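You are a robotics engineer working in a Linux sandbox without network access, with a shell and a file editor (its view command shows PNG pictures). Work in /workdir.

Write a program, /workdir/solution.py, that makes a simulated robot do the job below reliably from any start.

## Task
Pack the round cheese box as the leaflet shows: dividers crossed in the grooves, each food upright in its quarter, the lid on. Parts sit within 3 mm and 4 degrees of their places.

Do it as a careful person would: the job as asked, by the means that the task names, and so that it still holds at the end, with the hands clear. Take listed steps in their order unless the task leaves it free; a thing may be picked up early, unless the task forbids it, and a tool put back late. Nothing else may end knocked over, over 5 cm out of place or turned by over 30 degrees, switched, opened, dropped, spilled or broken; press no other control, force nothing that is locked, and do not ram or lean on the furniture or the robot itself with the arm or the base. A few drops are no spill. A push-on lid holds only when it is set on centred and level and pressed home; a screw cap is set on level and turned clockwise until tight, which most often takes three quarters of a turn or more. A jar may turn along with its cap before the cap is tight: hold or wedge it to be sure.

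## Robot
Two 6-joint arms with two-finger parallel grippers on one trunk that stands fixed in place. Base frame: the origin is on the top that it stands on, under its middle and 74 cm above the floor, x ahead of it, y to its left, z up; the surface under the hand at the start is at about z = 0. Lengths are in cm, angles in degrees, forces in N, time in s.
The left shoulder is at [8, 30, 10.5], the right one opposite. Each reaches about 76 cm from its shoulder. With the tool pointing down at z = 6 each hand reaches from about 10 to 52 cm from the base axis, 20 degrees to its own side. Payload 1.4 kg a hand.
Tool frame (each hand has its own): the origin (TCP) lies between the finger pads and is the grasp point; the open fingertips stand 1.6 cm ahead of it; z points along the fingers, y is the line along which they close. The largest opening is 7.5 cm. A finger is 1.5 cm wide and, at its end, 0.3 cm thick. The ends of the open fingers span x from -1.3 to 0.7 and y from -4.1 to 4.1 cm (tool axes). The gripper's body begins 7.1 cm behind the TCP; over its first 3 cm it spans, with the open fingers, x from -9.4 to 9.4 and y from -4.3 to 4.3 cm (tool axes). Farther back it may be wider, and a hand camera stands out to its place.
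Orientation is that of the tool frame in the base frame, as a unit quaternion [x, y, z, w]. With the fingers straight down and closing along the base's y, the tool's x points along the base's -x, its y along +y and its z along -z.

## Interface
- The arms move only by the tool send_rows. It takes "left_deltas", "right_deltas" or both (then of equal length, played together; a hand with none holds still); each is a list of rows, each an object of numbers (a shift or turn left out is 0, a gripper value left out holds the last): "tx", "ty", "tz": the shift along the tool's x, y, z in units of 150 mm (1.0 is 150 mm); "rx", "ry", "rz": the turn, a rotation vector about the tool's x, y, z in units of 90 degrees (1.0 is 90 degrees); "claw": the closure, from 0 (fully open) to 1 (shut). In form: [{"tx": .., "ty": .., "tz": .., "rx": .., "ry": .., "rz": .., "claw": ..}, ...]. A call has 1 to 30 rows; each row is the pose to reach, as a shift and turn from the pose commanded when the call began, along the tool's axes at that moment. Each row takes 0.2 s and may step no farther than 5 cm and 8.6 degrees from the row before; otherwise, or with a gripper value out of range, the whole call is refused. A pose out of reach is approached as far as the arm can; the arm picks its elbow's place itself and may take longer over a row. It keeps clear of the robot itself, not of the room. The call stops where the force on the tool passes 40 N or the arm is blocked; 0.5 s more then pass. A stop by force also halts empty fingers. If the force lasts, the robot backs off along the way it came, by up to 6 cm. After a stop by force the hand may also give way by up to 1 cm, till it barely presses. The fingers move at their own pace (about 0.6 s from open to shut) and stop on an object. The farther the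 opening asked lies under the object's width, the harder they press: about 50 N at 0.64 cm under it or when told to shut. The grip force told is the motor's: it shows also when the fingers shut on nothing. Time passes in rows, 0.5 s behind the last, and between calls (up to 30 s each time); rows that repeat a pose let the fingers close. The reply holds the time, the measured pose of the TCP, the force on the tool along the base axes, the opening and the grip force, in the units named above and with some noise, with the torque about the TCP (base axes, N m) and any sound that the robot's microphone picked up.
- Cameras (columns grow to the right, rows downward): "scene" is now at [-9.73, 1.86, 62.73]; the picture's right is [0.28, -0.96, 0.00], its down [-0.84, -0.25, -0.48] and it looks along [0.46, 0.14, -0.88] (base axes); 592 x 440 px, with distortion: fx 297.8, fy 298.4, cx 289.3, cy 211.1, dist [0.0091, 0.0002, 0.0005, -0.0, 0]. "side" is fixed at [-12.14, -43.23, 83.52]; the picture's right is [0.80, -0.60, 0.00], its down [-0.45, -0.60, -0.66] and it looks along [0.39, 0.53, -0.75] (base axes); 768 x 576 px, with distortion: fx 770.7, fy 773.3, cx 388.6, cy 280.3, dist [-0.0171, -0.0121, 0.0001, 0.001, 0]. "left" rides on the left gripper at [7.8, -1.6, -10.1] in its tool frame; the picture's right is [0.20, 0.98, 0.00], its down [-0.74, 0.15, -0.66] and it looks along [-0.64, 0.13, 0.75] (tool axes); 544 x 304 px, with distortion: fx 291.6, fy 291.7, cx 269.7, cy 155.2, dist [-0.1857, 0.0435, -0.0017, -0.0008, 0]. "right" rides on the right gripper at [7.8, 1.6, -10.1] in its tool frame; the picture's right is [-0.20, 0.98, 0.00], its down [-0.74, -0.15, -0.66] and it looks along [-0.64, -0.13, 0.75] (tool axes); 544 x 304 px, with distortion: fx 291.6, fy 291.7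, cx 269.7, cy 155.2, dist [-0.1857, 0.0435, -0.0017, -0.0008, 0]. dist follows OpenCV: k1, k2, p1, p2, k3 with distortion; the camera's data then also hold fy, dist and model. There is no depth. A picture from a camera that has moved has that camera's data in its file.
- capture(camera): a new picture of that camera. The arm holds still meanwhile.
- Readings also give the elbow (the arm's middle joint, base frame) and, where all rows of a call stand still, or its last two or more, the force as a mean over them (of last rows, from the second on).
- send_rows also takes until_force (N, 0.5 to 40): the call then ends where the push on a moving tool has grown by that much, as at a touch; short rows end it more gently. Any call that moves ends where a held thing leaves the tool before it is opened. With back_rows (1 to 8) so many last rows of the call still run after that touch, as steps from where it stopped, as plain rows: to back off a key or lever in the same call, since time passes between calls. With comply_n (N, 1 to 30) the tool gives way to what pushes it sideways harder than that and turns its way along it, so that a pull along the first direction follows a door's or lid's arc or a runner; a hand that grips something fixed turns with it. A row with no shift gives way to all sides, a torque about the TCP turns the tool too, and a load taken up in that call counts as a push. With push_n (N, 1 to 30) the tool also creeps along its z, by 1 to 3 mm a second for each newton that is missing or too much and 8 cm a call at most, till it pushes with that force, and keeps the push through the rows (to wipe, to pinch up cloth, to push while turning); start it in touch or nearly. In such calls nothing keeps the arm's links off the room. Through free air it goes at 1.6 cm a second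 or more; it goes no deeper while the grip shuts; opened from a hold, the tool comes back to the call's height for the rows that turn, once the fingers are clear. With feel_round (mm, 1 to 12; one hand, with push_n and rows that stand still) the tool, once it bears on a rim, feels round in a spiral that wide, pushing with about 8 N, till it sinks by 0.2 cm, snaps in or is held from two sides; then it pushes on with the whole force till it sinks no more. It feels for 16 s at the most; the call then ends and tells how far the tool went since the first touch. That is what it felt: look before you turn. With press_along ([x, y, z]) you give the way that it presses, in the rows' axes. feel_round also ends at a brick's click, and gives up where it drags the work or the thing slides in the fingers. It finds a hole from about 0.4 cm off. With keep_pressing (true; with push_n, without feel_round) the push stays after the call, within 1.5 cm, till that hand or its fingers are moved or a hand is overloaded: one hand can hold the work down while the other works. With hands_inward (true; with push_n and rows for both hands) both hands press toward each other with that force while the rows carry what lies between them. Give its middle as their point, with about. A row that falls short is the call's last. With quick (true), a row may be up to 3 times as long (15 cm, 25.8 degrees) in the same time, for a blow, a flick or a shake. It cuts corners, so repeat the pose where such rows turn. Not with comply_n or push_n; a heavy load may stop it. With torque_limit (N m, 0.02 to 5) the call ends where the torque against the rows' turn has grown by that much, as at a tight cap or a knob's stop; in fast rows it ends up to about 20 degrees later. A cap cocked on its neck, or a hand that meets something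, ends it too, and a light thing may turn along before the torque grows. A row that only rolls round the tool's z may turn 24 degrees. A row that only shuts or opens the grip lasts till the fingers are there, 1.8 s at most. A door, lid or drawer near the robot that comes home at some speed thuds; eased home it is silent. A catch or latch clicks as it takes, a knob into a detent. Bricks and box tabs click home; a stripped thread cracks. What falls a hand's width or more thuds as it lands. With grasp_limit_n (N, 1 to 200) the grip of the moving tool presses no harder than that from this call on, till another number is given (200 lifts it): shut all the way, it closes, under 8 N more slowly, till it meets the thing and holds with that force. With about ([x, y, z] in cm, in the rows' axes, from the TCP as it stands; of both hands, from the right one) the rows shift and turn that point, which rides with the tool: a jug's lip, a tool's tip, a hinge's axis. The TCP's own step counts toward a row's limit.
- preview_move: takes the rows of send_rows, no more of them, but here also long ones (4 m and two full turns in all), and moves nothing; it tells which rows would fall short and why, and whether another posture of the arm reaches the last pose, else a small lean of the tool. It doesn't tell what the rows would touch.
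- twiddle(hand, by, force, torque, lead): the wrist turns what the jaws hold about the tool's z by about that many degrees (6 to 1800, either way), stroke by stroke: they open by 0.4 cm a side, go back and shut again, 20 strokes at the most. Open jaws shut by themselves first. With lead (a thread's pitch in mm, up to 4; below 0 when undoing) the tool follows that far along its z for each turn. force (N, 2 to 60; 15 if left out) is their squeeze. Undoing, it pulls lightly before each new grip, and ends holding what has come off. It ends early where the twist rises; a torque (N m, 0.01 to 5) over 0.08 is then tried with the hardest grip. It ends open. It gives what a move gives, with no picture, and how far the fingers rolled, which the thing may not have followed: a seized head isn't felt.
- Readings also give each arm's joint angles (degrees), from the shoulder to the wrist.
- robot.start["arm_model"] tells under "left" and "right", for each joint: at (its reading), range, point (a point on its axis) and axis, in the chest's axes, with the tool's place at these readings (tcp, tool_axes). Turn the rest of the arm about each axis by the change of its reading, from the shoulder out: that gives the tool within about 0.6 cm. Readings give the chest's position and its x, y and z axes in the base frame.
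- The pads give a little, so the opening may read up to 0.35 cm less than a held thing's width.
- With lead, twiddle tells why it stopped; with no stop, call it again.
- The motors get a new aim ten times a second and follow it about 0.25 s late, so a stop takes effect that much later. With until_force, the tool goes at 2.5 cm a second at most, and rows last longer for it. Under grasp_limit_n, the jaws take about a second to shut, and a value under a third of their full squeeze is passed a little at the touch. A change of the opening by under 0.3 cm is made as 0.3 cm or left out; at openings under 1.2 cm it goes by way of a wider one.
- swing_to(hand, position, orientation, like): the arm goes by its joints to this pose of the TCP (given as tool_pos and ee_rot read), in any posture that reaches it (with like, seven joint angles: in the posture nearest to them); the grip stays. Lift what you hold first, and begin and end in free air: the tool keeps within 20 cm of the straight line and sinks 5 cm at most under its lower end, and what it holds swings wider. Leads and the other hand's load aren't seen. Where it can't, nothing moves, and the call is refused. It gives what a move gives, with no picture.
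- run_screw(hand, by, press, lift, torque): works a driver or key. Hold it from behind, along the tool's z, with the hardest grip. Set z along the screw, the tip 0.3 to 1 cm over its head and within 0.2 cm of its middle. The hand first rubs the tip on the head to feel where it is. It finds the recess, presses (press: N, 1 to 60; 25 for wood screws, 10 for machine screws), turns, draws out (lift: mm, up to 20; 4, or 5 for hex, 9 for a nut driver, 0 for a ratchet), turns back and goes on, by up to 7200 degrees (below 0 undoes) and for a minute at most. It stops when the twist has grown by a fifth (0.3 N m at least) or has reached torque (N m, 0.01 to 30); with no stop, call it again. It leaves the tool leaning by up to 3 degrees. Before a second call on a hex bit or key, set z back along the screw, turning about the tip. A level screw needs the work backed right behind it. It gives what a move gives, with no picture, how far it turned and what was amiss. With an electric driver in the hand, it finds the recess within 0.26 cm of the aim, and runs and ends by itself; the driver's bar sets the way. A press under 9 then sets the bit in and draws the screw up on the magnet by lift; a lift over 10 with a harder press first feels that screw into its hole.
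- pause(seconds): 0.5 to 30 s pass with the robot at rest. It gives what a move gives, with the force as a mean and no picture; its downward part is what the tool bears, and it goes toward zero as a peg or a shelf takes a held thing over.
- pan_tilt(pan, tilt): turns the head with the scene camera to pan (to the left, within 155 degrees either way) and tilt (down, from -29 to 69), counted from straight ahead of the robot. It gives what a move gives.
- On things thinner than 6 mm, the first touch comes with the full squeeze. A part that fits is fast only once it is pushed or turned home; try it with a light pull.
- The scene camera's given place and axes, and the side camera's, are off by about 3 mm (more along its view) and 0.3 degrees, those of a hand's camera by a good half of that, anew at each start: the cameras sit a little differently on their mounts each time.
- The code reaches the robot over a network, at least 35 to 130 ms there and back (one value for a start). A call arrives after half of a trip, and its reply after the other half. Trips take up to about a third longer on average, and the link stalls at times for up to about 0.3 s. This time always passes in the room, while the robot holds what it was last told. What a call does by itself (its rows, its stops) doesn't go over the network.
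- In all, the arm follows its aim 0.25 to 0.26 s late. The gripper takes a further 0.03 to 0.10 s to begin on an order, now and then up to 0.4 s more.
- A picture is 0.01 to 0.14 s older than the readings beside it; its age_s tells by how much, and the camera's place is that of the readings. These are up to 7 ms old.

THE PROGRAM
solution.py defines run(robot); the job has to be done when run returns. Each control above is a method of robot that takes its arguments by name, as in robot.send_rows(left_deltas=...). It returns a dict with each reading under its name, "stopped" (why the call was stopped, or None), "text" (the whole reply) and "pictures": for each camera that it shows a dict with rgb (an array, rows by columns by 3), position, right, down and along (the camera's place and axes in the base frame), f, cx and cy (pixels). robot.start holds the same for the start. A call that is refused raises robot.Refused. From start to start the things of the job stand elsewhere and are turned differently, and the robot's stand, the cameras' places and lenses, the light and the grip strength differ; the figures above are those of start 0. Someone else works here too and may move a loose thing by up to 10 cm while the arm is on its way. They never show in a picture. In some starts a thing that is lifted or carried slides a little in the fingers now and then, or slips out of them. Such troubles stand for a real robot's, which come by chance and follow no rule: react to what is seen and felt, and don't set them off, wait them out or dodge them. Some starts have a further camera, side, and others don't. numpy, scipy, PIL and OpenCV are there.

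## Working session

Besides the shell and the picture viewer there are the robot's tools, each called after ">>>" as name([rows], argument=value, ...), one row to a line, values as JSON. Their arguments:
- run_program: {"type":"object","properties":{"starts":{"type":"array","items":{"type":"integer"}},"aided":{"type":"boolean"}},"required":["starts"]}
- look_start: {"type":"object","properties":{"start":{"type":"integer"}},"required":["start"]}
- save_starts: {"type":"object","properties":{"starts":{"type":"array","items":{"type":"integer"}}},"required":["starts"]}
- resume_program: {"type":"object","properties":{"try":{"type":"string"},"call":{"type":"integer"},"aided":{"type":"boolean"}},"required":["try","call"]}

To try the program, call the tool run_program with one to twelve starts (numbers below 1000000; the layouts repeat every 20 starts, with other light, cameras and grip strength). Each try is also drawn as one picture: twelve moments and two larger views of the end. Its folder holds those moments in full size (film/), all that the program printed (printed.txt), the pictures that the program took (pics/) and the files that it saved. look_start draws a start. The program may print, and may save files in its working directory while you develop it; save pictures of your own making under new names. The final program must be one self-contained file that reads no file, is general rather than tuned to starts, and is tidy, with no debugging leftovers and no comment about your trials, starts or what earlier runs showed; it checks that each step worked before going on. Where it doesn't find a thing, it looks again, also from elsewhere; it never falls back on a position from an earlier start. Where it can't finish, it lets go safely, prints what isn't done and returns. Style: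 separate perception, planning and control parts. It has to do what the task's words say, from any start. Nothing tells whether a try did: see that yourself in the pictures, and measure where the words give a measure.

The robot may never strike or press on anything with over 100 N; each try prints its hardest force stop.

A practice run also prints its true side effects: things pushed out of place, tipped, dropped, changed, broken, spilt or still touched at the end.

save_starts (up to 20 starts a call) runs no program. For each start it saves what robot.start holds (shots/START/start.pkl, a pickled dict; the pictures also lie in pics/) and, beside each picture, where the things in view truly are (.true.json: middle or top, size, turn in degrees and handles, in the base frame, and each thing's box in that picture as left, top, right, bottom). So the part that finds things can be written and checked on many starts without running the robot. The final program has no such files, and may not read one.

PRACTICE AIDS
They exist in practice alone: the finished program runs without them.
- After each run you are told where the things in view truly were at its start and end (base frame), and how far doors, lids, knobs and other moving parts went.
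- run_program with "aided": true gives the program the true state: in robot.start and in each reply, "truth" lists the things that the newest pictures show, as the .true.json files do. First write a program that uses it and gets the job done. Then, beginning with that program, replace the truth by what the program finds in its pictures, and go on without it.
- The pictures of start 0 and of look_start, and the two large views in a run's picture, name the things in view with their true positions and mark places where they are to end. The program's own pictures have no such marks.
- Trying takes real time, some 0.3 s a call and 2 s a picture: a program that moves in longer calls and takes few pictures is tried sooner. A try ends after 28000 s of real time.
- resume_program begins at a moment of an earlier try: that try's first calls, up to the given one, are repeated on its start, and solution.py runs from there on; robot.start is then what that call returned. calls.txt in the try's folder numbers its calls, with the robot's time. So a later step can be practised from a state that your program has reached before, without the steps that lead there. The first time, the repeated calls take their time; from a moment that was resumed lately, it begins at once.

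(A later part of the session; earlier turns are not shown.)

```bash
cd /workdir; ls runs | tail -30; cat dev/show.sh; sed -n 400,600p runs/031_start225/dev.txt | cut -c1-190
```

```text
029_start202
029_start203
029_start204
029_start205
029_start206
029_start207
029_start208
029_start209
030_start210
030_start211
030_start212
030_start213
030_start214
030_start215
030_start216
030_start217
030_start218
030_start219
031_start220
031_start221
031_start222
031_start223
031_start224
031_start225
031_start226
031_start227
031_start228
031_start229
031_start230
031_start231
#!/bin/bash
# show.sh run from-pattern [lines]
grep -v "^(" /workdir/runs/$1/dev.txt | grep -v "> slide\|> open\|> travel\|> close\|^  File\|^    [a-z_ ].*self\.\|~~" | awk "/$2/{p=1} p" | cut -c1-185 | head -${3:-100}
    > settle [42.42 2.54 4.35]y-2.8 p29.3 r0.1 0.06
     > slide [42.42 2.54 4.35]y-2.8 p29.3 r0.1 1.0
      #129 t242 r 2 rows   rd [42.57 3.65 5.21]y-7.3 p32.1 r4.3 F [1 0 1] w 4.18 6.4  
     > slide [42.42 2.54 4.35]y-2.8 p29.3 r0.1 1.0
      #130 t243 r 2 rows   rd [42.59 3.55 5.11]y-7.3 p32.1 r4.3 F [0 1 0] w 4.18 6.8  
      settled [-0.01 -0.01 0.09] [-0.3 -0.1 -0.1]
    > stand cheddar box 0.5
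     > let_go cheddar box
      > open 4.95
       #131 t244 r 2 rows  0.33999999999999997 rd [42.60 3.52 5.11]y-7.4 p32.2 r4.2 F [1 2 0] w 5.0 0.1  
      > slide [42.42 2.50 8.70]y-2.8 p29.5 r0.3
       #132 t246 r 6 rows   rd [42.56 3.53 9.57]y-7.4 p32.2 r4.2 F [-1 -1 -1] w 5.0 0.0  
    PIC 53 right #133
      obs box ok n212 q0.81 c0.76 off [-0.07 -0.04 -0.01] [-0.1 -0.0 0.4] est [40.56 6.29 2.79] tilt0.2 yaw-100.2 TRUE [40.9 6.3 2.8] yaw-101.0
      obs cheddar ok n28 q0.89 c0.87 off [-0.03 -0.08 0.01] [0.0 -0.0 -0.0] est [3.34 3.26 2.36] tilt0.0 err [0.07 0.03 -0.06] tilt0
  PACKED cheddar [0.09 0.01 0.01] est [3.34 3.26 2.36] tilt0.0 err [0.07 0.03 -0.06] tilt0
  > inspect
   > travel [29.99 -30.00 30.00]y0.0 p50.0 r0.0
    #134 t252 r 24 rows   rd [30.06 -30.01 30.84]y-4.3 p53.3 r2.4 F [-0 1 0] w 5.0 0.1  
   > travel [39.54 5.35 10.42]y35.6 p5.0 r0.0
    #135 t257 l 23 rows  0.0 rd [38.53 53.53 12.82]y76.5 p10.4 r-6.9 F [-4 -3 -4] w 7.51 0.1  
    #136 t262 l 23 rows  0.0 rd [39.77 4.79 10.55]y41.0 p4.4 r-1.9 F [-1 1 -1] w 7.51 0.1  
   PIC 54 left #137
     obs box ok n259 q0.89 c0.88 off [-0.25 -0.24 -0.01] [-0.6 -0.5 -6.0] est [40.61 6.67 2.79] tilt0.1 yaw-106.0 TRUE [40.9 6.3 2.8] yaw-101.0
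     obs lid FAIL n261 q0.20 c0.23 off [-0.02 -0.03 0.07] [0.1 0.1 0.0] est [-26.28 -15.88 2.33] tilt0.0 err [0.37 -0.34 0.01] tilt0
     obs cheddar ok n40 q0.78 c0.71 off [-0.14 -0.02 0.13] [-0.1 -0.1 -0.0] est [3.34 3.21 2.36] tilt0.0 err [0.41 -0.34 -0.05] tilt0
   > travel [38.33 7.78 12.19]y-34.0 p5.0 r0.0
    #138 t267 l 18 rows  0.0 rd [38.17 6.99 11.95]y-29.0 p5.8 r-1.9 F [0 0 0] w 7.51 0.1  
   PIC 55 left #139
     obs box ok n253 q0.91 c0.89 off [0.16 0.18 0.02] [-0.3 -0.5 -0.2] est [40.72 6.63 2.79] tilt0.2 yaw-106.0 TRUE [40.9 6.3 2.8] yaw-101.0
     obs goat FAIL n20 q0.05 cnan off [-0.01 -0.02 -0.00] [0.0 0.0 -0.0] est [27.84 0.04 2.24] tilt0.1 err [0.32 0.25 -0.02] tilt0
     obs jar FAIL n104 q0.09 c0.38 off [0.04 0.12 -0.07] [0.0 -0.0 0.1] est [18.50 -3.59 2.61] tilt0.1 err [0.37 0.15 -0.03] tilt0
     obs cheddar ok n34 q0.79 c0.86 off [-0.08 0.07 0.08] [0.1 -0.1 -0.0] est [3.33 3.20 2.36] tilt0.0 err [0.40 -0.34 -0.05] tilt0
   > travel [41.13 9.82 11.94]y-104.0 p10.0 r0.0
    #140 t272 l 17 rows  0.0 rd [40.95 9.51 11.61]y-99.0 p12.1 r0.1 F [-1 -0 0] w 7.51 0.1  
   PIC 56 left #141
     obs box ok n265 q0.97 c0.88 off [0.07 0.11 0.01] [-0.4 -0.5 0.1] est [40.78 6.63 2.79] tilt0.2 yaw-106.0 TRUE [40.9 6.3 2.8] yaw-101.0
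     obs goat FAIL n64 q0.16 c0.32 off [-0.05 0.00 0.06] [-0.1 0.1 0.0] est [27.87 -0.05 2.24] tilt0.2 err [0.34 0.19 -0.02] tilt0
     obs jar FAIL n104 q0.11 c0.40 off [-0.00 -0.01 -0.05] [0.0 -0.1 -0.0] est [18.52 -3.68 2.61] tilt0.1 err [0.39 0.08 -0.02] tilt0
     obs cheddar ok n32 q0.94 c0.87 off [0.09 -0.09 -0.13] [-0.0 -0.0 -0.0] est [3.33 3.22 2.36] tilt0.0 err [0.40 -0.32 -0.06] tilt0
 > pack_food crackers
  > pack crackers
   > pick crackers
    > take crackers left [0.25 0.00 4.28]y0.0 p20.0 r0.0  4.298228379720609
     > travel [23.55 -11.17 9.00]y-66.5 p20.0 r0.0
      #142 t278 l 15 rows  0.0 rd [24.85 -13.11 9.25]y-61.3 p21.6 r-2.5 F [-0 0 1] w 7.51 0.1  
     PIC 57 left #143
       obs goat FAIL n71 q0.26 c0.52 off [0.01 -0.27 -0.23] [-0.3 0.1 -0.1] est [27.87 -0.06 2.24] tilt0.2 err [0.34 0.19 -0.02] tilt0
       obs crackers ok n39 q0.51 c0.90 off [-0.83 0.05 0.04] [0.1 -0.0 -0.1] est [21.04 -12.49 2.50] tilt0.2 err [-0.13 -0.51 -0.03] tilt0
     > check_room  
        obs goat FAIL n71 q0.29 c0.62 off [0.01 0.02 0.01] [-0.1 0.0 0.0] est [27.94 -0.26 2.25] tilt0.2 err [0.42 0.04 -0.02] tilt0
        DISCOVER goat False False
     > slide [23.29 -10.40 6.90]y-66.5 p20.0 r0.0
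      #144 t281 l 4 rows  0.21333333333333326 rd [23.72 -11.71 6.53]y-61.0 p20.3 r-2.4 F [2 -4 1] w 5.92 0.0  
     PIC 58 left #145
       obs goat FAIL n48 q0.37 c0.74 off [-0.01 -0.03 0.14] [-0.0 -0.0 0.0] est [27.94 -0.26 2.25] tilt0.2 err [0.42 0.04 -0.02] tilt0
       obs crackers ok n98 q0.87 c0.83 off [-0.42 -0.10 0.41] [0.0 -0.4 0.0] est [20.97 -12.54 2.50] tilt0.2 err [-0.20 -0.56 -0.02] tilt0
     > settle [23.30 -10.32 6.91]y-66.5 p20.0 r-0.0 0.20000000000000007
      > slide [23.30 -10.32 6.91]y-66.5 p20.0 r-0.0 1.0
       #146 t282 l 2 rows   rd [23.61 -11.67 6.76]y-61.2 p20.8 r-2.9 F [-0 0 -1] w 5.92 0.1  
       settled [0.04 0.07 -0.20] [0.1 0.3 0.0]
     > slide [23.30 -10.32 4.71]y-66.5 p20.0 r-0.0 0.8
      #147 t284 l 6 rows   rd [23.57 -11.71 4.87]y-61.2 p21.3 r-2.8 F [0 -0 1] w 5.92 0.1  
     > settle [23.30 -10.32 4.71]y-66.5 p20.0 r-0.0 0.13
       settled [-0.03 0.01 0.11] [0.1 -0.2 0.1]
     > close 4.3 6
      #148 t287 l 7 rows {'grasp_limit_n': 6} 1.0 rd [23.54 -11.61 4.67]y-61.1 p20.9 r-2.8 F [0 2 1] w 4.22 5.5  
      #149 t288 l 1 rows   rd [23.54 -11.62 4.67]y-61.1 p20.9 r-2.8 F [0 2 -0] w 4.22 5.3  
   > slide [23.24 -10.21 12.60]y-66.4 p19.8 r-0.1
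    #150 t290 l 10 rows   rd [23.56 -11.68 12.77]y-61.2 p20.9 r-2.8 F [-0 4 -2] w 4.18 4.3  
   PIC 59 left #151
     obs crackers ok n87 q0.94 c0.70 off [-0.02 -0.06 -0.84] [-0.9 -3.7 0.0] est [21.02 -12.63 9.73] tilt3.0 err [-0.32 -0.68 0.20] tilt3
   > set_aside crackers [23.44 -10.94 0.42]y68.5 p0.0 r-180.0
    > carry crackers [23.44 -10.94 0.42]y113.5 p0.0 r180.0
     > travel [23.56 -11.20 13.51]y-66.5 p17.1 r0.1
      #152 t293 l 3 rows   rd [23.92 -12.42 13.52]y-61.0 p18.0 r-2.5 F [-2 4 -2] w 4.18 4.9  
     PIC 60 left #153
       obs crackers ok n88 q0.93 c0.72 off [-0.14 -0.04 0.10] [-0.8 -1.0 0.0] est [21.56 -12.23 10.49] tilt0.6 err [-0.27 -0.72 0.16] tilt1
    > slide [23.58 -11.26 5.69]y-66.5 p16.7 r0.1 0.8
     #154 t298 l 16 rows   rd [23.79 -12.55 5.74]y-61.1 p17.4 r-2.5 F [2 -5 2] w 4.18 4.2  
    > settle [23.58 -11.26 5.69]y-66.5 p16.7 r0.1 0.15
     > slide [23.58 -11.26 5.69]y-66.5 p16.7 r0.1 1.0
      #155 t298 l 2 rows   rd [23.84 -12.53 5.71]y-61.1 p17.4 r-2.3 F [1 0 0] w 4.18 4.6  
     > slide [23.58 -11.26 5.69]y-66.5 p16.7 r0.1 1.0
      #156 t300 l 2 rows   rd [23.93 -12.59 5.74]y-61.6 p17.9 r-2.2 F [0 -1 -0] w 4.18 4.3  
      settled [-0.05 0.02 -0.03] [-0.0 -0.0 0.3]
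    > stand crackers  0.4218435699968667
     > let_go crackers 
      > open 5.9
       #157 t301 l 2 rows  0.21333333333333326 rd [23.97 -12.57 5.72]y-61.6 p17.9 r-2.2 F [1 -2 0] w 5.88 0.0  
      > slide [23.58 -11.22 8.72]y-66.8 p16.7 r0.2
       #158 t302 l 5 rows   rd [23.94 -12.66 8.65]y-61.6 p18.1 r-2.3 F [3 -6 1] w 5.88 0.0  
   > pick crackers
    > take crackers left [0.25 0.00 4.28]y0.0 p20.0 r0.0  4.296887192505924
     > travel [23.53 -11.20 9.00]y-66.7 p20.0 r0.0
      #159 t305 l 3 rows  0.0 rd [24.00 -12.59 9.13]y-61.4 p21.3 r-2.4 F [1 -3 2] w 7.48 0.1  
     PIC 61 left #160
       obs goat FAIL n71 q0.34 c0.71 off [0.21 -0.22 -0.01] [-0.0 -0.2 -0.3] est [27.92 -0.43 2.25] tilt0.2 err [0.40 -0.10 -0.02] tilt0
       obs crackers ok n77 q0.92 c0.90 off [-0.26 0.00 0.32] [0.0 -0.2 0.0] est [21.67 -12.17 2.51] tilt0.2 err [-0.27 -0.71 -0.02] tilt0
     > check_room  
        obs goat FAIL n71 q0.24 c0.61 off [-0.01 0.06 -0.02] [0.0 -0.1 0.1] est [27.91 -0.45 2.25] tilt0.2 err [0.39 -0.12 -0.01] tilt0
        obs goat ok n70 q0.78 c0.78 off [0.01 0.07 0.27] [0.2 -0.1 0.0] est [28.24 -1.51 2.28] tilt0.2 err [0.72 -1.19 0.01] tilt0
        DISCOVER goat [31.93 -20.14 2.20][-0.00 0.00 1.00] est [28.24 -1.51 2.28] tilt0.2 err [0.72 -1.19 0.01] tilt0
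      SETBACK the goat cheese has been moved
> work
 > withdraw
 > survey
  > travel [-6.37 68.04 15.00]y108.0 p20.0 r0.0
   #161 t313 l 30 rows   rd [44.81 48.16 12.35]y28.0 p21.5 r-2.0 F [2 2 -2] w 7.48 0.1  
   #162 t319 l 30 rows   rd [-9.15 65.99 15.08]y113.0 p21.2 r-2.2 F [0 -0 0] w 7.48 0.1  
  PIC 62 scene #163
    obs goat ok n70 q0.86 c0.79 off [-0.03 0.16 -0.24] [-0.3 0.2 -0.0] est [27.91 -0.45 2.25] tilt0.2 err [0.39 -0.12 -0.01] tilt0
    obs crackers FAIL n107 q0.27 c0.63 off [-0.89 -1.10 2.80] [-0.0 1.7 0.2] est [21.67 -12.17 2.51] tilt0.2 err [-0.27 -0.71 -0.02] tilt0
    obs crackers ok n104 q0.75 c0.76 off [0.56 -0.40 0.69] [-0.1 -0.0 0.0] est [22.38 -11.78 2.51] tilt0.2 err [0.45 -0.30 -0.02] tilt0
 > pack_food crackers
  > pack crackers
   > pick crackers
    > take crackers left [0.25 0.00 4.28]y0.0 p20.0 r0.0  4.291950832013925
     > travel [23.80 -11.96 9.00]y-59.2 p20.0 r0.0
      #164 t326 l 21 rows  0.0 rd [25.03 66.83 13.97]y66.3 p21.6 r-2.3 F [2 3 2] w 7.48 0.1  
      #165 t331 l 20 rows  0.0 rd [47.42 11.24 10.98]y-14.3 p21.6 r-2.6 F [4 -2 1] w 7.48 0.0  
      #166 t336 l 20 rows  0.0 rd [24.46 -13.44 9.33]y-53.5 p21.8 r-2.8 F [1 1 1] w 7.48 0.0  
     PIC 63 left #167
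       obs goat FAIL n70 q0.38 c0.68 off [0.18 -0.30 -0.15] [-0.2 -0.1 -0.3] est [27.82 -0.34 2.25] tilt0.2 err [0.30 0.03 -0.01] tilt0
       obs crackers ok n55 q0.84 c0.89 off [-0.94 0.18 0.26] [0.1 -0.4 0.0] est [21.58 -12.09 2.51] tilt0.2 err [-0.34 -0.58 -0.02] tilt0
     > check_room  
        obs goat FAIL n70 q0.21 c0.61 off [0.02 0.08 -0.08] [0.1 -0.1 -0.0] est [27.82 -0.37 2.25] tilt0.2 err [0.30 0.01 -0.01] tilt0
        obs goat ok n70 q0.81 c0.78 off [0.02 0.08 0.30] [0.2 -0.1 0.1] est [28.12 -1.50 2.28] tilt0.2 err [0.60 -1.13 0.01] tilt0
        DISCOVER goat [31.87 -20.10 2.20][-0.00 0.00 1.00] est [28.12 -1.50 2.28] tilt0.2 err [0.60 -1.13 0.01] tilt0
      SETBACK the goat cheese has been moved
> work
 > withdraw
 > survey
  > travel [-6.37 68.04 15.00]y108.0 p20.0 r0.0
   #168 t342 l 21 rows   rd [49.30 17.13 11.00]y-6.9 p21.5 r-2.3 F [5 -1 2] w 7.48 0.0  
   #169 t346 l 20 rows   rd [20.28 68.69 13.67]y73.7 p21.3 r-2.4 F [2 5 3] w 7.48 0.0  
   #170 t351 l 20 rows   rd [-8.77 66.21 14.92]y113.0 p21.2 r-2.6 F [1 1 -0] w 7.48 0.1  
  PIC 64 scene #171
    obs goat ok n70 q0.83 c0.79 off [-0.02 0.18 -0.27] [-0.4 -0.0 -0.0] est [27.82 -0.37 2.25] tilt0.2 err [0.30 0.01 -0.01] tilt0
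    obs crackers FAIL n107 q0.30 c0.64 off [-1.16 -1.07 3.09] [0.2 1.7 0.1] est [21.57 -12.09 2.51] tilt0.2 err [-0.34 -0.58 -0.02] tilt0
    obs crackers ok n104 q0.74 c0.76 off [0.44 -0.48 0.77] [-0.1 0.1 0.0] est [22.26 -11.70 2.52] tilt0.2 err [0.35 -0.19 -0.01] tilt0
 > pack_food crackers
  > pack crackers
   > pick crackers
    > take crackers left [0.25 0.00 4.28]y0.0 p20.0 r0.0  4.288574486415296
     > travel [23.79 -11.95 9.00]y-59.1 p20.0 r0.0
      #172 t358 l 21 rows  0.0 rd [25.38 66.24 13.73]y66.1 p21.1 r-2.7 F [-0 0 -0] w 7.48 0.1  
      #173 t362 l 20 rows  0.0 rd [47.10 11.37 10.94]y-14.4 p21.5 r-2.6 F [-4 2 -1] w 7.48 0.1  
      #174 t367 l 20 rows  0.0 rd [24.34 -13.41 9.37]y-53.6 p22.0 r-2.6 F [-1 3 -1] w 7.48 0.0  
     PIC 65 left #175
       obs goat FAIL n70 q0.34 c0.67 off [0.19 -0.23 -0.15] [-0.2 -0.0 -0.3] est [27.78 -0.34 2.25] tilt0.2 err [0.26 0.09 -0.01] tilt0
       obs crackers ok n56 q0.84 c0.88 off [-0.87 0.18 0.23] [0.0 -0.4 0.0] est [21.53 -12.05 2.52] tilt0.2 err [-0.36 -0.50 -0.01] tilt0
     > check_room  
        obs goat FAIL n70 q0.17 c0.61 off [0.01 0.12 -0.09] [0.0 -0.1 0.0] est [27.78 -0.36 2.26] tilt0.2 err [0.26 0.07 -0.01] tilt0
        obs goat ok n70 q0.76 c0.78 off [0.02 0.13 0.25] [0.2 -0.1 0.1] est [28.07 -1.46 2.28] tilt0.2 err [0.55 -1.03 0.01] tilt0
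        DISCOVER goat [31.90 -20.11 2.20][-0.00 0.00 1.00] est [28.07 -1.46 2.28] tilt0.2 err [0.55 -1.03 0.01] tilt0
      SETBACK the goat cheese has been moved
> work
 > withdraw
 > survey
  > travel [-6.37 68.04 15.00]y108.0 p20.0 r0.0
   #176 t373 l 21 rows   rd [49.20 16.78 10.73]y-6.9 p21.3 r-2.4 F [5 -2 1] w 7.48 0.0  
   #177 t377 l 20 rows   rd [20.54 68.67 13.73]y73.1 p21.1 r-2.5 F [2 6 2] w 7.48 0.1  
   #178 t382 l 20 rows   rd [-8.53 66.28 14.92]y112.9 p20.9 r-2.6 F [1 0 0] w 7.48 0.1  
  PIC 66 scene #179
    obs goat ok n70 q0.84 c0.79 off [-0.03 0.22 -0.32] [-0.4 0.2 -0.0] est [27.78 -0.36 2.26] tilt0.2 err [0.26 0.07 -0.01] tilt0
    obs crackers FAIL n107 q0.33 c0.64 off [-1.03 -0.95 2.78] [0.3 1.7 0.1] est [21.53 -12.04 2.52] tilt0.2 err [-0.36 -0.50 -0.01] tilt0
    obs crackers ok n104 q0.72 c0.76 off [0.45 -0.45 0.70] [-0.2 0.0 0.0] est [22.20 -11.67 2.52] tilt0.2 err [0.31 -0.11 -0.01] tilt0
 > pack_food crackers
  > pack crackers
   > pick crackers
    > take crackers left [0.25 0.00 4.28]y0.0 p20.0 r0.0  4.286018179001587
     > travel [23.76 -11.97 9.00]y-66.5 p20.1 r0.0
      #180 t389 l 21 rows  0.0 rd [25.62 66.36 13.53]y63.7 p21.2 r-2.6 F [-3 -6 -3] w 7.48 0.0  
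      #181 t394 l 20 rows  0.0 rd [47.22 11.23 10.79]y-20.0 p21.6 r-2.4 F [4 -2 1] w 7.48 0.0  
      #182 t398 l 20 rows  0.0 rd [24.23 -13.32 9.13]y-61.2 p21.6 r-2.6 F [-2 6 -2] w 7.48 0.1  
     PIC 67 left #183
       obs goat FAIL n68 q0.34 c0.68 off [0.26 -0.29 -0.07] [-0.2 -0.2 -0.3] est [27.75 -0.34 2.26] tilt0.2 err [0.23 0.13 -0.01] tilt0
       obs crackers ok n62 q0.87 c0.88 off [-0.84 0.10 0.19] [-0.0 -0.3 0.0] est [21.51 -12.00 2.52] tilt0.3 err [-0.37 -0.42 -0.01] tilt0
     > check_room  
        obs goat FAIL n62 q0.27 c0.59 off [-0.03 0.04 0.02] [-0.0 -0.1 0.1] est [27.75 -0.36 2.26] tilt0.2 err [0.23 0.12 -0.01] tilt0
        obs goat ok n70 q0.76 c0.77 off [0.01 0.13 0.20] [0.2 -0.1 0.0] est [28.01 -1.42 2.28] tilt0.2 err [0.49 -0.95 0.02] tilt0
        DISCOVER goat [31.94 -20.09 2.20][-0.00 0.00 1.00] est [28.01 -1.42 2.28] tilt0.2 err [0.49 -0.95 0.02] tilt0
      SETBACK the goat cheese has been moved
> work
 > withdraw
 > survey
  > travel [-6.37 68.04 15.00]y108.0 p20.0 r0.0
   #184 t404 l 21 rows   rd [49.07 16.73 10.69]y-12.7 p21.5 r-2.0 F [7 -2 2] w 7.48 0.0  
   #185 t409 l 20 rows   rd [20.68 68.59 13.62]y71.4 p20.9 r-2.5 F [2 7 4] w 7.48 0.0  
   #186 t413 l 20 rows   rd [-8.48 66.42 14.93]y112.5 p21.0 r-2.5 F [1 2 1] w 7.48 0.1  
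  PIC 68 scene #187
    obs goat ok n70 q0.86 c0.79 off [-0.03 0.16 -0.25] [-0.4 0.1 -0.0] est [27.75 -0.36 2.26] tilt0.2 err [0.23 0.12 -0.01] tilt0
    obs crackers FAIL n107 q0.43 c0.71 off [-0.87 -1.15 2.90] [0.3 2.3 0.1] est [21.51 -12.00 2.52] tilt0.3 err [-0.37 -0.41 -0.01] tilt0
    obs crackers ok n104 q0.75 c0.76 off [0.48 -0.38 0.65] [-0.0 -0.1 0.0] est [22.15 -11.65 2.52] tilt0.3 err [0.27 -0.06 -0.00] tilt0
 > pack_food crackers
  > pack crackers
   > pick crackers
    > take crackers left [-1.32 0.00 4.09]y0.0 p35.0 r0.0  4.285857442776452
     > travel [23.30 -10.47 8.81]y-73.9 p35.1 r0.0
      #188 t422 l 29 rows  0.0 rd [46.15 44.56 11.78]y19.8 p29.3 r-3.2 F [4 2 2] w 7.48 0.1  
```

```bash
cd /workdir; grep -n "obs box\|SETBACK\|calibrate\|PACKED\|GROOVES\|DISCOVER\|PIC" runs/031_start225/dev.txt | cut -c1-175 | head -130
```

```text
13:  PIC 1 scene #6
14:    obs box ok n313 q0.79 c0.87 off [-0.00 0.00 -0.11] [-0.2 -0.1 0.0] est [33.27 9.42 2.80] tilt0.0 yaw-90.0 TRUE [33.3 9.4 2.8] yaw-100.0
15:    DISCOVER box [33.27 9.42 2.80][0.00 0.00 1.00] est [33.27 9.42 2.80] tilt0.0 yaw-90.0 TRUE [33.3 9.4 2.8] yaw-100.0
17:    DISCOVER leaflet [52.20 10.42 13.25][-0.00 -0.00 1.00] 
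19:    DISCOVER A [40.07 -14.43 2.60][-0.00 -0.00 1.00] est [23.81 6.97 2.60] tilt0.0 yaw4.7 err [-0.09 0.07 -0.00] tilt0
21:    DISCOVER B [44.57 -14.07 2.60][0.00 -0.00 1.00] est [23.45 11.45 2.60] tilt0.0 yaw4.8 err [-0.06 0.15 0.00] tilt180
23:    DISCOVER cheddar [24.35 -20.76 2.25][0.00 -0.00 1.00] est [30.18 -8.72 2.25] tilt0.0 err [-0.02 0.18 -0.05] tilt0
25:    DISCOVER crackers [23.51 -10.80 2.44][-0.00 0.00 1.00] est [20.21 -9.57 2.44] tilt0.0 err [0.01 0.14 -0.06] tilt0
27:    DISCOVER goat [33.04 -20.04 2.19][0.00 -0.00 1.00] est [29.44 -0.06 2.19] tilt0.0 err [-0.06 0.14 -0.01] tilt0
29:    DISCOVER jar [32.24 -10.06 2.55][0.00 -0.00 1.00] est [19.46 -0.84 2.55] tilt0.0 err [-0.04 0.16 -0.05] tilt0
31:    DISCOVER lid [32.98 36.29 2.40][-0.00 -0.00 1.00] est [-26.90 -0.08 2.40] tilt0.0 err [-0.10 -0.08 0.00] tilt0
32: > calibrate right
35:  PIC 2 right #8
36:    obs box ok n239 q0.83 c0.93 off [-0.83 -0.18 0.01] [0.7 1.6 0.5] est [33.04 9.38 2.80] tilt0.0 yaw-90.0 TRUE [33.3 9.4 2.8] yaw-100.0
37:  PIC 3 right #9
38:    obs box ok n333 q0.87 c0.92 off [-0.01 0.01 -0.01] [0.0 0.1 -0.2] est [33.04 9.38 2.80] tilt0.0 yaw-102.6 TRUE [33.3 9.4 2.8] yaw-100.0
41:  PIC 4 right #11
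42:    obs box FAIL n314 q0.10 c0.70 off [-0.04 -0.02 -0.15] [0.1 -0.5 -0.2] est [33.04 9.38 2.80] tilt0.0 yaw-102.6 TRUE [40.8 6.2 2.8] yaw-101.0
43:    obs box ok n327 q0.64 c0.93 off [1.85 8.09 -0.24] [0.1 -0.4 -7.7] est [40.46 6.05 2.80] tilt0.0 yaw-109.9 TRUE [40.8 6.2 2.8] yaw-101.0
46:  PIC 5 right #13
47:    obs box ok n276 q0.78 c0.87 off [0.05 -0.23 0.07] [0.5 0.0 -0.0] est [40.38 6.23 2.80] tilt0.0 yaw-108.3 TRUE [40.8 6.2 2.8] yaw-101.0
48: > calibrate left
54:  PIC 6 left #17
55:    obs box ok n238 q0.88 c0.89 off [0.66 -0.31 -0.97] [-1.1 -1.2 0.2] est [40.59 6.29 2.80] tilt0.0 yaw-107.9 TRUE [40.8 6.2 2.8] yaw-101.0
56:  PIC 7 left #18
57:    obs box ok n320 q0.89 c0.90 off [0.01 0.01 0.01] [0.1 -0.0 0.8] est [40.56 6.27 2.80] tilt0.0 yaw-107.8 TRUE [40.8 6.2 2.8] yaw-101.0
64:  PIC 8 left #20
65:    obs box ok n269 q0.83 c0.89 off [-0.39 -0.20 -0.29] [-1.5 -0.6 0.4] est [40.52 6.28 2.80] tilt0.0 yaw-107.5 TRUE [40.8 6.2 2.8] yaw-101.0
71:  PIC 9 left #22
72:    obs box ok n321 q0.91 c0.92 off [-0.25 0.38 0.23] [1.5 -0.6 0.5] est [40.48 6.29 2.80] tilt0.0 yaw-107.2 TRUE [40.8 6.2 2.8] yaw-101.0
86:    PIC 10 right #26
90:       DISCOVER cheddar False False
93:    PIC 11 right #28
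106:  PIC 12 right #33
108:  PIC 13 scene #34
115:    PIC 14 right #36
116:      obs box ok n240 q0.87 c0.83 off [-0.05 -0.28 -0.00] [-0.0 0.0 6.8] est [40.30 6.38 2.80] tilt0.0 yaw-100.6 TRUE [40.8 6.2 2.8] yaw-101.0
118:   PIC 15 scene #37
119:     obs box ok n268 q0.60 c0.85 off [0.09 0.32 -0.19] [-0.1 -0.0 -0.6] est [40.39 6.30 2.80] tilt0.0 yaw-100.5 TRUE [40.8 6.2 2.8] yaw-101.0
121:    PIC 16 scene #38
124:    PIC 17 scene #39
125:      obs box ok n266 q0.59 c0.84 off [0.01 0.25 -0.19] [-0.0 -0.0 -0.9] est [40.43 6.25 2.80] tilt0.0 yaw-100.6 TRUE [40.8 6.2 2.8] yaw-101.0
130:     PIC 18 right #41
131:       obs box ok n300 q0.84 c0.82 off [0.12 0.13 -0.00] [-0.2 0.2 0.2] est [40.46 6.24 2.80] tilt0.1 yaw-100.4 TRUE [40.8 6.2 2.8] yaw-101.0
133:     PIC 19 scene #42
134:       obs box ok n265 q0.62 c0.83 off [-0.04 0.19 -0.21] [-0.0 -0.0 -1.4] est [40.46 6.24 2.80] tilt0.1 yaw-100.3 TRUE [40.8 6.2 2.8] yaw-101.0
142:    PIC 20 right #45
143:      obs box ok n297 q0.84 c0.83 off [0.03 -0.04 0.03] [-0.1 0.3 -0.1] est [40.45 6.23 2.81] tilt0.1 yaw-100.4 TRUE [40.8 6.2 2.8] yaw-101.0
145:    PIC 21 scene #46
146:      obs box ok n258 q0.66 c0.86 off [-0.03 0.10 -0.12] [-0.0 -0.1 -0.8] est [40.45 6.24 2.81] tilt0.1 yaw-100.4 TRUE [40.8 6.2 2.8] yaw-101.0
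150:   PIC 22 right #48
151:     obs box ok n198 q0.85 c0.87 off [0.01 -0.05 -0.04] [-0.1 0.2 -0.1] est [40.44 6.24 2.81] tilt0.1 yaw-100.4 TRUE [40.8 6.2 2.8] yaw-101.0
161:    PIC 23 right #52
162:      obs box ok n320 q0.85 c0.87 off [-0.07 0.02 0.24] [0.2 0.0 0.3] est [40.44 6.24 2.81] tilt0.1 yaw-100.3 TRUE [40.8 6.2 2.8] yaw-101.0
164: PACKED A [0.00 0.00 0.00] est [-0.00 0.00 2.70] tilt0.0 yaw0.0 err [0.22 -0.06 0.00] tilt0
170:    PIC 24 right #54
174:       DISCOVER cheddar False False
175:       DISCOVER goat False False
178:    PIC 25 right #56
195:  PIC 26 right #63
198:  PIC 27 scene #64
206:    PIC 28 right #67
207:      obs box ok n241 q0.82 c0.72 off [0.12 0.11 0.10] [-0.1 -0.0 0.3] est [40.49 6.28 2.80] tilt0.2 yaw-100.2 TRUE [40.8 6.2 2.8] yaw-101.0
209:   PIC 29 scene #68
210:     obs box ok n221 q0.77 c0.87 off [0.02 0.03 -0.08] [-0.1 0.1 0.5] est [40.50 6.28 2.80] tilt0.2 yaw-100.1 TRUE [40.8 6.2 2.8] yaw-101.0
217:    PIC 30 left #71
218:      obs box ok n335 q0.81 c0.94 off [0.23 0.03 -0.07] [1.7 0.5 -4.2] est [40.08 6.03 2.80] tilt0.2 yaw-104.2 TRUE [40.8 6.2 2.8] yaw-101.0
225:     PIC 31 right #73
226:       obs box ok n231 q0.75 c0.74 off [-0.03 0.38 0.03] [-0.1 -0.1 4.4] est [40.65 6.08 2.80] tilt0.2 yaw-100.4 TRUE [40.8 6.2 2.8] yaw-101.0
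228:     PIC 32 left #74
229:       obs box ok n201 q0.88 c0.97 off [0.04 -0.27 -0.00] [0.3 -0.1 -5.7] est [40.35 6.20 2.80] tilt0.2 yaw-105.9 TRUE [40.8 6.2 2.8] yaw-101.0
241:    PIC 33 right #78
242:      obs box ok n225 q0.76 c0.73 off [-0.02 0.10 -0.02] [-0.1 -0.0 5.7] est [40.56 6.16 2.80] tilt0.2 yaw-100.4 TRUE [40.8 6.2 2.8] yaw-101.0
244:    PIC 34 left #79
245:      obs box ok n195 q0.78 c0.97 off [0.01 -0.12 -0.01] [0.2 -0.1 1.3] est [40.51 6.21 2.80] tilt0.2 yaw-100.2 TRUE [40.8 6.2 2.8] yaw-101.0
253:    PIC 35 left #81
254:      obs box ok n334 q0.87 c0.91 off [0.01 0.01 -0.01] [0.2 -0.1 -5.2] est [40.53 6.20 2.80] tilt0.2 yaw-105.3 TRUE [40.8 6.2 2.8] yaw-101.0
262:     PIC 36 right #83
263:       obs box ok n232 q0.76 c0.73 off [0.06 0.11 0.09] [0.0 -0.0 5.1] est [40.65 6.09 2.80] tilt0.2 yaw-100.3 TRUE [40.8 6.2 2.8] yaw-101.0
265:     PIC 37 left #84
266:       obs box ok n199 q0.77 c0.97 off [-0.02 -0.10 -0.01] [0.1 -0.1 -0.3] est [40.58 6.18 2.80] tilt0.1 yaw-100.3 TRUE [40.8 6.2 2.8] yaw-101.0
285:    PIC 38 right #91
286:      obs box ok n223 q0.79 c0.72 off [-0.02 -0.09 0.05] [0.2 -0.0 0.0] est [40.55 6.19 2.80] tilt0.1 yaw-100.3 TRUE [40.8 6.2 2.8] yaw-101.0
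288:    PIC 39 left #92
289:      obs box ok n199 q0.88 c0.96 off [-0.03 0.02 0.02] [0.2 -0.1 -5.9] est [40.58 6.23 2.80] tilt0.1 yaw-106.0 TRUE [40.8 6.2 2.8] yaw-101.0
296:    PIC 40 left #94
297:      obs box ok n338 q0.86 c0.91 off [-0.00 0.01 -0.00] [0.1 -0.0 -0.2] est [40.60 6.21 2.80] tilt0.1 yaw-106.2 TRUE [40.8 6.2 2.8] yaw-101.0
305:     PIC 41 right #96
306:       obs box ok n227 q0.78 c0.72 off [-0.01 -0.13 -0.02] [-0.2 -0.1 5.8] est [40.54 6.25 2.80] tilt0.1 yaw-100.3 TRUE [40.8 6.2 2.8] yaw-101.0
308:     PIC 42 left #97
309:       obs box ok n203 q0.81 c0.97 off [0.05 0.04 -0.01] [0.1 -0.1 1.4] est [40.55 6.25 2.80] tilt0.1 yaw-100.1 TRUE [40.8 6.2 2.8] yaw-101.0
324:    PIC 43 right #102
325:      obs box ok n224 q0.80 c0.76 off [0.11 0.10 0.06] [0.2 -0.1 -0.2] est [40.57 6.22 2.80] tilt0.1 yaw-100.3 TRUE [40.8 6.2 2.8] yaw-101.0
327:    PIC 44 left #103
328:      obs box ok n187 q0.82 c0.98 off [-0.02 -0.00 0.01] [0.0 -0.1 -0.6] est [40.58 6.23 2.80] tilt0.1 yaw-100.3 TRUE [40.8 6.2 2.8] yaw-101.0
334:   PIC 45 right #105
335:     obs box ok n223 q0.86 c0.84 off [-0.01 -0.02 -0.09] [-0.0 -0.0 -1.0] est [40.59 6.22 2.80] tilt0.1 yaw-100.4 TRUE [40.9 6.3 2.8] yaw-101.0
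348:    PIC 46 right #111
349:      obs box ok n326 q0.83 c0.87 off [-0.06 -0.03 0.21] [0.0 0.1 0.1] est [40.58 6.23 2.80] tilt0.1 yaw-100.3 TRUE [40.9 6.3 2.8] yaw-101.0
351: PACKED B [0.00 0.00 0.00] est [-0.00 -0.00 2.70] tilt0.0 yaw90.0 err [0.01 0.00 0.00] tilt180
358:     PIC 47 right #113
363:     PIC 48 right #115
378:   PIC 49 right #121
384:     PIC 50 right #123
385:       obs box ok n123 q0.87 c0.77 off [-0.02 -0.08 -0.05] [-0.1 -0.1 0.8] est [40.55 6.28 2.79] tilt0.2 yaw-100.2 TRUE [40.9 6.3 2.8] yaw-101.0
393:    PIC 51 right #126
394:      obs box ok n190 q0.80 c0.70 off [0.10 0.20 0.04] [0.0 -0.1 -0.4] est [40.56 6.28 2.79] tilt0.2 yaw-100.2 TRUE [40.9 6.3 2.8] yaw-101.0
398:    PIC 52 right #128
399:      obs box ok n171 q0.74 c0.81 off [0.01 0.03 0.01] [-0.1 -0.1 -0.3] est [40.56 6.28 2.79] tilt0.2 yaw-100.2 TRUE [40.9 6.3 2.8] yaw-101.0
412:    PIC 53 right #133
413:      obs box ok n212 q0.81 c0.76 off [-0.07 -0.04 -0.01] [-0.1 -0.0 0.4] est [40.56 6.29 2.79] tilt0.2 yaw-100.2 TRUE [40.9 6.3 2.8] yaw-101.0
415:  PACKED cheddar [0.09 0.01 0.01] est [3.34 3.26 2.36] tilt0.0 err [0.07 0.03 -0.06] tilt0
422:   PIC 54 left #137
423:     obs box ok n259 q0.89 c0.88 off [-0.25 -0.24 -0.01] [-0.6 -0.5 -6.0] est [40.61 6.67 2.79] tilt0.1 yaw-106.0 TRUE [40.9 6.3 2.8] yaw-101.0
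428:   PIC 55 left #139
429:     obs box ok n253 q0.91 c0.89 off [0.16 0.18 0.02] [-0.3 -0.5 -0.2] est [40.72 6.63 2.79] tilt0.2 yaw-106.0 TRUE [40.9 6.3 2.8] yaw-101.0
435:   PIC 56 left #141
436:     obs box ok n265 q0.97 c0.88 off [0.07 0.11 0.01] [-0.4 -0.5 0.1] est [40.78 6.63 2.79] tilt0.2 yaw-106.0 TRUE [40.9 6.3 2.8] yaw-101.0
446:     PIC 57 left #143
451:        DISCOVER goat False False
454:     PIC 58 left #145
470:   PIC 59 left #151
476:     PIC 60 left #153
496:     PIC 61 left #160
502:        DISCOVER goat [31.93 -20.14 2.20][-0.00 0.00 1.00] est [28.24 -1.51 2.28] tilt0.2 err [0.72 -1.19 0.01] tilt0
503:      SETBACK the goat cheese has been moved
510:  PIC 62 scene #163
522:     PIC 63 left #167
528:        DISCOVER goat [31.87 -20.10 2.20][-0.00 0.00 1.00] est [28.12 -1.50 2.28] tilt0.2 err [0.60 -1.13 0.01] tilt0
529:      SETBACK the goat cheese has been moved
```

```bash
cd /workdir; grep -n "obs box\|SETBACK\|calibrate\|PACKED\|GROOVES\|DISCOVER box\|PIC\|> enter\|> push" runs/031_start223/dev.txt | cut -c1-175 | head -120; grep -n "NUDGED =\|SLIPPED =\|WEDGED =" src/*.py
```

```text
13:  PIC 1 scene #6
14:    obs box ok n312 q0.79 c0.84 off [-0.01 -0.00 -0.18] [-0.2 -0.1 0.0] est [30.68 10.53 2.80] tilt0.0 yaw-90.0 TRUE [30.7 10.2 2.8] yaw-94.0
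15:    DISCOVER box [30.68 10.53 2.80][0.00 0.00 1.00] est [30.68 10.53 2.80] tilt0.0 yaw-90.0 TRUE [30.7 10.2 2.8] yaw-94.0
32: > calibrate right
35:  PIC 2 right #8
36:    obs box ok n225 q0.83 c0.93 off [0.64 0.18 -0.94] [-0.1 -1.9 0.2] est [30.66 10.45 2.80] tilt0.0 yaw-90.0 TRUE [30.7 10.2 2.8] yaw-94.0
37:  PIC 3 right #9
38:    obs box ok n324 q0.90 c0.92 off [0.00 -0.00 0.01] [-0.0 -0.0 0.0] est [30.66 10.45 2.80] tilt0.0 yaw-92.0 TRUE [30.7 10.2 2.8] yaw-94.0
41:  PIC 4 right #11
42:    obs box FAIL n328 q0.09 c0.68 off [0.24 -0.02 0.20] [-0.1 0.5 0.4] est [30.66 10.45 2.80] tilt0.0 yaw-92.0 TRUE [38.2 9.1 2.8] yaw-91.0
43:    obs box ok n298 q0.72 c0.91 off [0.46 7.59 -0.11] [0.0 0.3 -5.2] est [37.99 9.63 2.80] tilt0.0 yaw-98.3 TRUE [38.2 9.1 2.8] yaw-91.0
46:  PIC 5 right #13
47:    obs box ok n328 q0.76 c0.83 off [0.24 0.23 0.13] [0.2 0.1 0.5] est [38.15 9.33 2.80] tilt0.0 yaw-99.2 TRUE [38.2 9.1 2.8] yaw-91.0
48: > calibrate left
54:  PIC 6 left #17
55:    obs box ok n230 q0.84 c0.85 off [0.19 -1.38 -1.74] [-3.6 0.3 -0.1] est [38.23 9.34 2.80] tilt0.0 yaw-99.2 TRUE [38.2 9.1 2.8] yaw-91.0
56:  PIC 7 left #18
57:    obs box ok n324 q0.88 c0.86 off [-0.00 0.00 0.01] [0.0 0.0 0.0] est [38.21 9.32 2.80] tilt0.0 yaw-99.1 TRUE [38.2 9.1 2.8] yaw-91.0
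64:  PIC 8 left #20
65:    obs box ok n274 q0.78 c0.87 off [-0.29 -0.05 -0.22] [-1.7 -0.5 0.4] est [38.18 9.32 2.79] tilt0.1 yaw-98.7 TRUE [38.2 9.1 2.8] yaw-91.0
71:  PIC 9 left #22
72:    obs box ok n307 q0.92 c0.91 off [-0.10 0.39 0.23] [1.1 -0.9 0.5] est [38.13 9.32 2.80] tilt0.1 yaw-98.4 TRUE [38.2 9.1 2.8] yaw-91.0
83:    PIC 10 right #26
90:    PIC 11 right #28
103:  PIC 12 right #33
105:  PIC 13 scene #34
111:    PIC 14 right #36
112:      obs box ok n304 q0.73 c0.88 off [-0.08 -0.15 -0.08] [-0.2 -0.1 -0.0] est [38.14 9.33 2.79] tilt0.0 yaw-98.4 TRUE [38.2 9.1 2.8] yaw-91.0
114:   PIC 15 scene #37
115:     obs box ok n258 q0.75 c0.85 off [0.02 0.02 -0.06] [-0.1 -0.0 -0.2] est [38.14 9.32 2.79] tilt0.0 yaw-98.4 TRUE [38.2 9.1 2.8] yaw-91.0
117:    PIC 16 scene #38
119:   > enter A [0.00 0.00 0.00]y-0.0 p0.0 r180.0 scene
120:    PIC 17 scene #39
121:      obs box ok n259 q0.74 c0.85 off [0.00 0.02 -0.07] [-0.1 -0.0 -0.1] est [38.14 9.32 2.79] tilt0.0 yaw-98.4 TRUE [38.2 9.1 2.8] yaw-91.0
126:     PIC 18 right #41
127:       obs box ok n296 q0.89 c0.90 off [0.01 -0.01 0.01] [-0.0 0.4 7.2] est [38.13 9.20 2.79] tilt0.1 yaw-91.4 TRUE [38.2 9.1 2.8] yaw-91.0
129:     PIC 19 scene #42
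130:       obs box ok n262 q0.69 c0.83 off [0.00 0.09 -0.08] [-0.0 -0.1 -1.2] est [38.11 9.26 2.79] tilt0.1 yaw-91.4 TRUE [38.2 9.1 2.8] yaw-91.0
140:    PIC 20 right #46
141:      obs box ok n285 q0.91 c0.89 off [0.04 -0.01 -0.02] [-0.1 0.3 0.0] est [38.11 9.22 2.79] tilt0.1 yaw-91.3 TRUE [38.2 9.1 2.8] yaw-91.0
143:    PIC 21 scene #47
144:      obs box ok n244 q0.71 c0.83 off [-0.06 0.13 -0.17] [-0.0 -0.1 -1.3] est [38.11 9.24 2.80] tilt0.1 yaw-91.4 TRUE [38.2 9.1 2.8] yaw-91.0
146:   > push [38.02 5.90 3.97]y88.6 p24.9 r0.1 5
148:   PIC 22 right #49
149:     obs box ok n274 q0.90 c0.88 off [0.02 -0.03 -0.03] [-0.1 0.3 0.1] est [38.10 9.23 2.80] tilt0.1 yaw-91.3 TRUE [38.2 9.1 2.8] yaw-91.0
159:    PIC 23 right #53
160:      obs box ok n324 q0.83 c0.88 off [-0.02 0.03 0.13] [0.2 -0.0 0.4] est [38.10 9.23 2.80] tilt0.1 yaw-91.3 TRUE [38.2 9.1 2.8] yaw-91.0
162: PACKED A [0.00 0.00 0.00] est [0.00 0.00 2.70] tilt0.0 yaw0.0 err [0.01 -0.10 -0.00] tilt0
168:    PIC 24 right #55
175:    PIC 25 right #57
188:  PIC 26 right #62
190:  PIC 27 scene #63
197:    PIC 28 right #65
198:      obs box ok n245 q0.89 c0.79 off [0.07 0.06 0.10] [-0.1 -0.1 0.3] est [38.11 9.27 2.80] tilt0.2 yaw-91.2 TRUE [38.2 9.1 2.8] yaw-91.0
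200:   PIC 29 scene #66
201:     obs box ok n214 q0.76 c0.88 off [0.01 0.05 -0.07] [-0.1 0.1 0.1] est [38.11 9.27 2.80] tilt0.2 yaw-91.2 TRUE [38.2 9.1 2.8] yaw-91.0
207:   > enter B [0.00 0.00 0.00]y180.0 p0.0 r180.0 left
208:    PIC 30 left #69
209:      obs box ok n358 q0.89 c0.89 off [0.27 0.11 0.16] [1.6 -0.1 -6.6] est [37.81 9.17 2.80] tilt0.2 yaw-97.5 TRUE [38.2 9.1 2.8] yaw-91.0
216:     PIC 31 right #71
217:       obs box ok n235 q0.82 c0.81 off [0.03 0.24 0.03] [-0.0 -0.1 6.0] est [38.25 9.15 2.80] tilt0.1 yaw-91.5 TRUE [38.3 9.1 2.8] yaw-92.0
219:     PIC 32 left #72
220:       obs box ok n238 q0.89 c0.92 off [-0.10 -0.03 0.06] [0.4 -0.1 -6.0] est [38.19 9.25 2.80] tilt0.1 yaw-97.3 TRUE [38.3 9.1 2.8] yaw-92.0
236:    PIC 33 right #77
237:      obs box ok n235 q0.78 c0.79 off [0.05 0.14 -0.04] [0.0 -0.2 5.8] est [38.29 9.20 2.80] tilt0.1 yaw-91.6 TRUE [38.4 9.0 2.8] yaw-91.0
239:    PIC 34 left #78
240:      obs box ok n235 q0.89 c0.92 off [-0.05 0.00 0.04] [0.2 -0.1 -5.5] est [38.30 9.25 2.80] tilt0.1 yaw-96.9 TRUE [38.4 9.0 2.8] yaw-91.0
248:   > enter B [0.00 0.00 0.00]y180.0 p0.0 r180.0 left
249:    PIC 35 left #80
250:      obs box ok n322 q0.93 c0.91 off [-0.00 0.01 0.01] [0.1 -0.1 -0.1] est [38.33 9.30 2.80] tilt0.1 yaw-96.8 TRUE [38.4 9.1 2.8] yaw-91.0
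257:     PIC 36 right #82
258:       obs box ok n237 q0.81 c0.79 off [0.25 0.23 0.03] [0.1 -0.1 5.9] est [38.51 9.10 2.80] tilt0.1 yaw-91.0 TRUE [38.5 9.0 2.8] yaw-91.0
260:     PIC 37 left #83
261:       obs box ok n235 q0.86 c0.91 off [-0.20 0.07 0.03] [0.1 -0.1 -5.1] est [38.55 9.29 2.80] tilt0.1 yaw-96.0 TRUE [38.5 9.0 2.8] yaw-91.0
281:    PIC 38 right #90
282:      obs box ok n237 q0.81 c0.78 off [0.21 0.19 0.00] [0.1 -0.1 5.6] est [38.72 9.09 2.80] tilt0.1 yaw-90.4 TRUE [38.8 9.0 2.8] yaw-90.0
284:    PIC 39 left #91
285:      obs box ok n234 q0.90 c0.91 off [-0.14 0.16 0.02] [0.1 -0.0 -4.9] est [38.86 9.23 2.80] tilt0.1 yaw-95.2 TRUE [38.8 9.0 2.8] yaw-90.0
293:   > enter B [0.00 0.00 0.00]y180.0 p0.0 r180.0 left
294:    PIC 40 left #93
295:      obs box ok n316 q0.90 c0.89 off [-0.00 0.00 0.02] [0.0 -0.1 -0.1] est [38.88 9.23 2.80] tilt0.1 yaw-95.2 TRUE [38.8 9.0 2.8] yaw-90.0
303:     PIC 41 right #95
304:       obs box ok n232 q0.82 c0.82 off [0.25 -0.02 0.10] [0.2 0.0 4.8] est [38.79 9.00 2.80] tilt0.1 yaw-90.4 TRUE [38.8 9.0 2.8] yaw-90.0
306:     PIC 42 left #96
307:       obs box ok n236 q0.92 c0.91 off [-0.26 -0.00 0.03] [0.0 -0.1 -4.7] est [38.83 9.22 2.80] tilt0.1 yaw-95.1 TRUE [38.8 9.0 2.8] yaw-90.0
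325:    PIC 43 right #102
326:      obs box ok n232 q0.80 c0.78 off [0.08 -0.16 -0.06] [0.0 -0.1 4.9] est [38.68 9.16 2.80] tilt0.1 yaw-90.3 TRUE [38.8 9.0 2.8] yaw-90.0
328:    PIC 44 left #103
329:      obs box ok n239 q0.87 c0.90 off [-0.06 0.20 0.03] [0.1 -0.0 -4.6] est [38.88 9.21 2.80] tilt0.1 yaw-94.7 TRUE [38.8 9.0 2.8] yaw-90.0
337:   SETBACK the divider with its notch down did not go into its grooves
344:  PIC 45 right #107
347:  PIC 46 scene #108
352:   PIC 47 right #110
358:    PIC 48 left #113
367:    PIC 49 left #115
386:  PIC 50 left #122
390:  PIC 51 scene #123
397:   PIC 52 left #125
402:    PIC 53 right #127
411:    PIC 54 right #129
433:  PIC 55 right #138
436:  PIC 56 scene #139
443:    PIC 57 right #142
444:      obs box ok n249 q0.85 c0.78 off [-0.01 -0.08 0.07] [-0.1 -0.0 4.4] est [38.70 9.21 2.80] tilt0.1 yaw-89.8 TRUE [38.8 9.0 2.8] yaw-90.0
446:   PIC 58 scene #143
447:     obs box ok n217 q0.82 c0.84 off [0.03 -0.05 0.02] [-0.1 0.0 -0.1] est [38.71 9.24 2.80] tilt0.1 yaw-89.7 TRUE [38.8 9.0 2.8] yaw-90.0
452:   > enter B [0.00 0.00 0.00]y180.0 p0.0 r180.0 left
453:    PIC 59 left #146
454:      obs box ok n336 q0.93 c0.95 off [0.30 0.14 0.07] [1.0 0.2 -4.9] est [38.60 8.93 2.80] tilt0.1 yaw-94.3 TRUE [38.8 9.0 2.8] yaw-90.0
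462:     PIC 60 right #148
463:       obs box ok n248 q0.85 c0.79 off [-0.14 0.25 0.05] [0.1 -0.1 4.6] est [38.94 9.09 2.80] tilt0.1 yaw-90.0 TRUE [38.9 9.0 2.8] yaw-90.0
465:     PIC 61 left #149
466:       obs box ok n194 q0.80 c0.95 off [0.11 -0.04 0.06] [0.2 -0.1 0.1] est [38.91 9.07 2.80] tilt0.1 yaw-90.0 TRUE [38.9 9.0 2.8] yaw-90.0
479:    PIC 62 right #153
480:      obs box ok n245 q0.86 c0.78 off [-0.06 0.13 0.00] [0.0 -0.1 0.6] est [38.98 9.07 2.80] tilt0.1 yaw-89.9 TRUE [39.1 9.0 2.8] yaw-89.0
482:    PIC 63 left #154
483:      obs box ok n186 q0.81 c0.97 off [-0.04 0.17 0.05] [0.2 -0.1 -0.5] est [39.00 9.08 2.80] tilt0.1 yaw-90.0 TRUE [39.1 9.0 2.8] yaw-89.0
488:   > push [34.58 9.07 4.16]y-0.1 p33.7 r0.4 5
490:   PIC 64 right #156
491:     obs box ok n235 q0.87 c0.86 off [-0.09 0.07 -0.07] [-0.0 -0.1 -0.7] est [39.03 9.09 2.80] tilt0.1 yaw-90.0 TRUE [39.2 9.0 2.8] yaw-90.0
src/p2_perception.py:239:NUDGED = np.array([0.5, 0.5, 0, 0, 0, 2])        # how far a resting thing may have been pushed, in level axes
src/p2_perception.py:240:WEDGED = np.array([0.03, 0.03, 0.3, 1, 1, 0.2])  # how far a divider or the lid may stand proud of its seat
src/p2_perception.py:241:SLIPPED = np.array([0.2, 0, 0.6, 0, 5, 0])       # how far a held thing may have slid, in the tool's axes
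```

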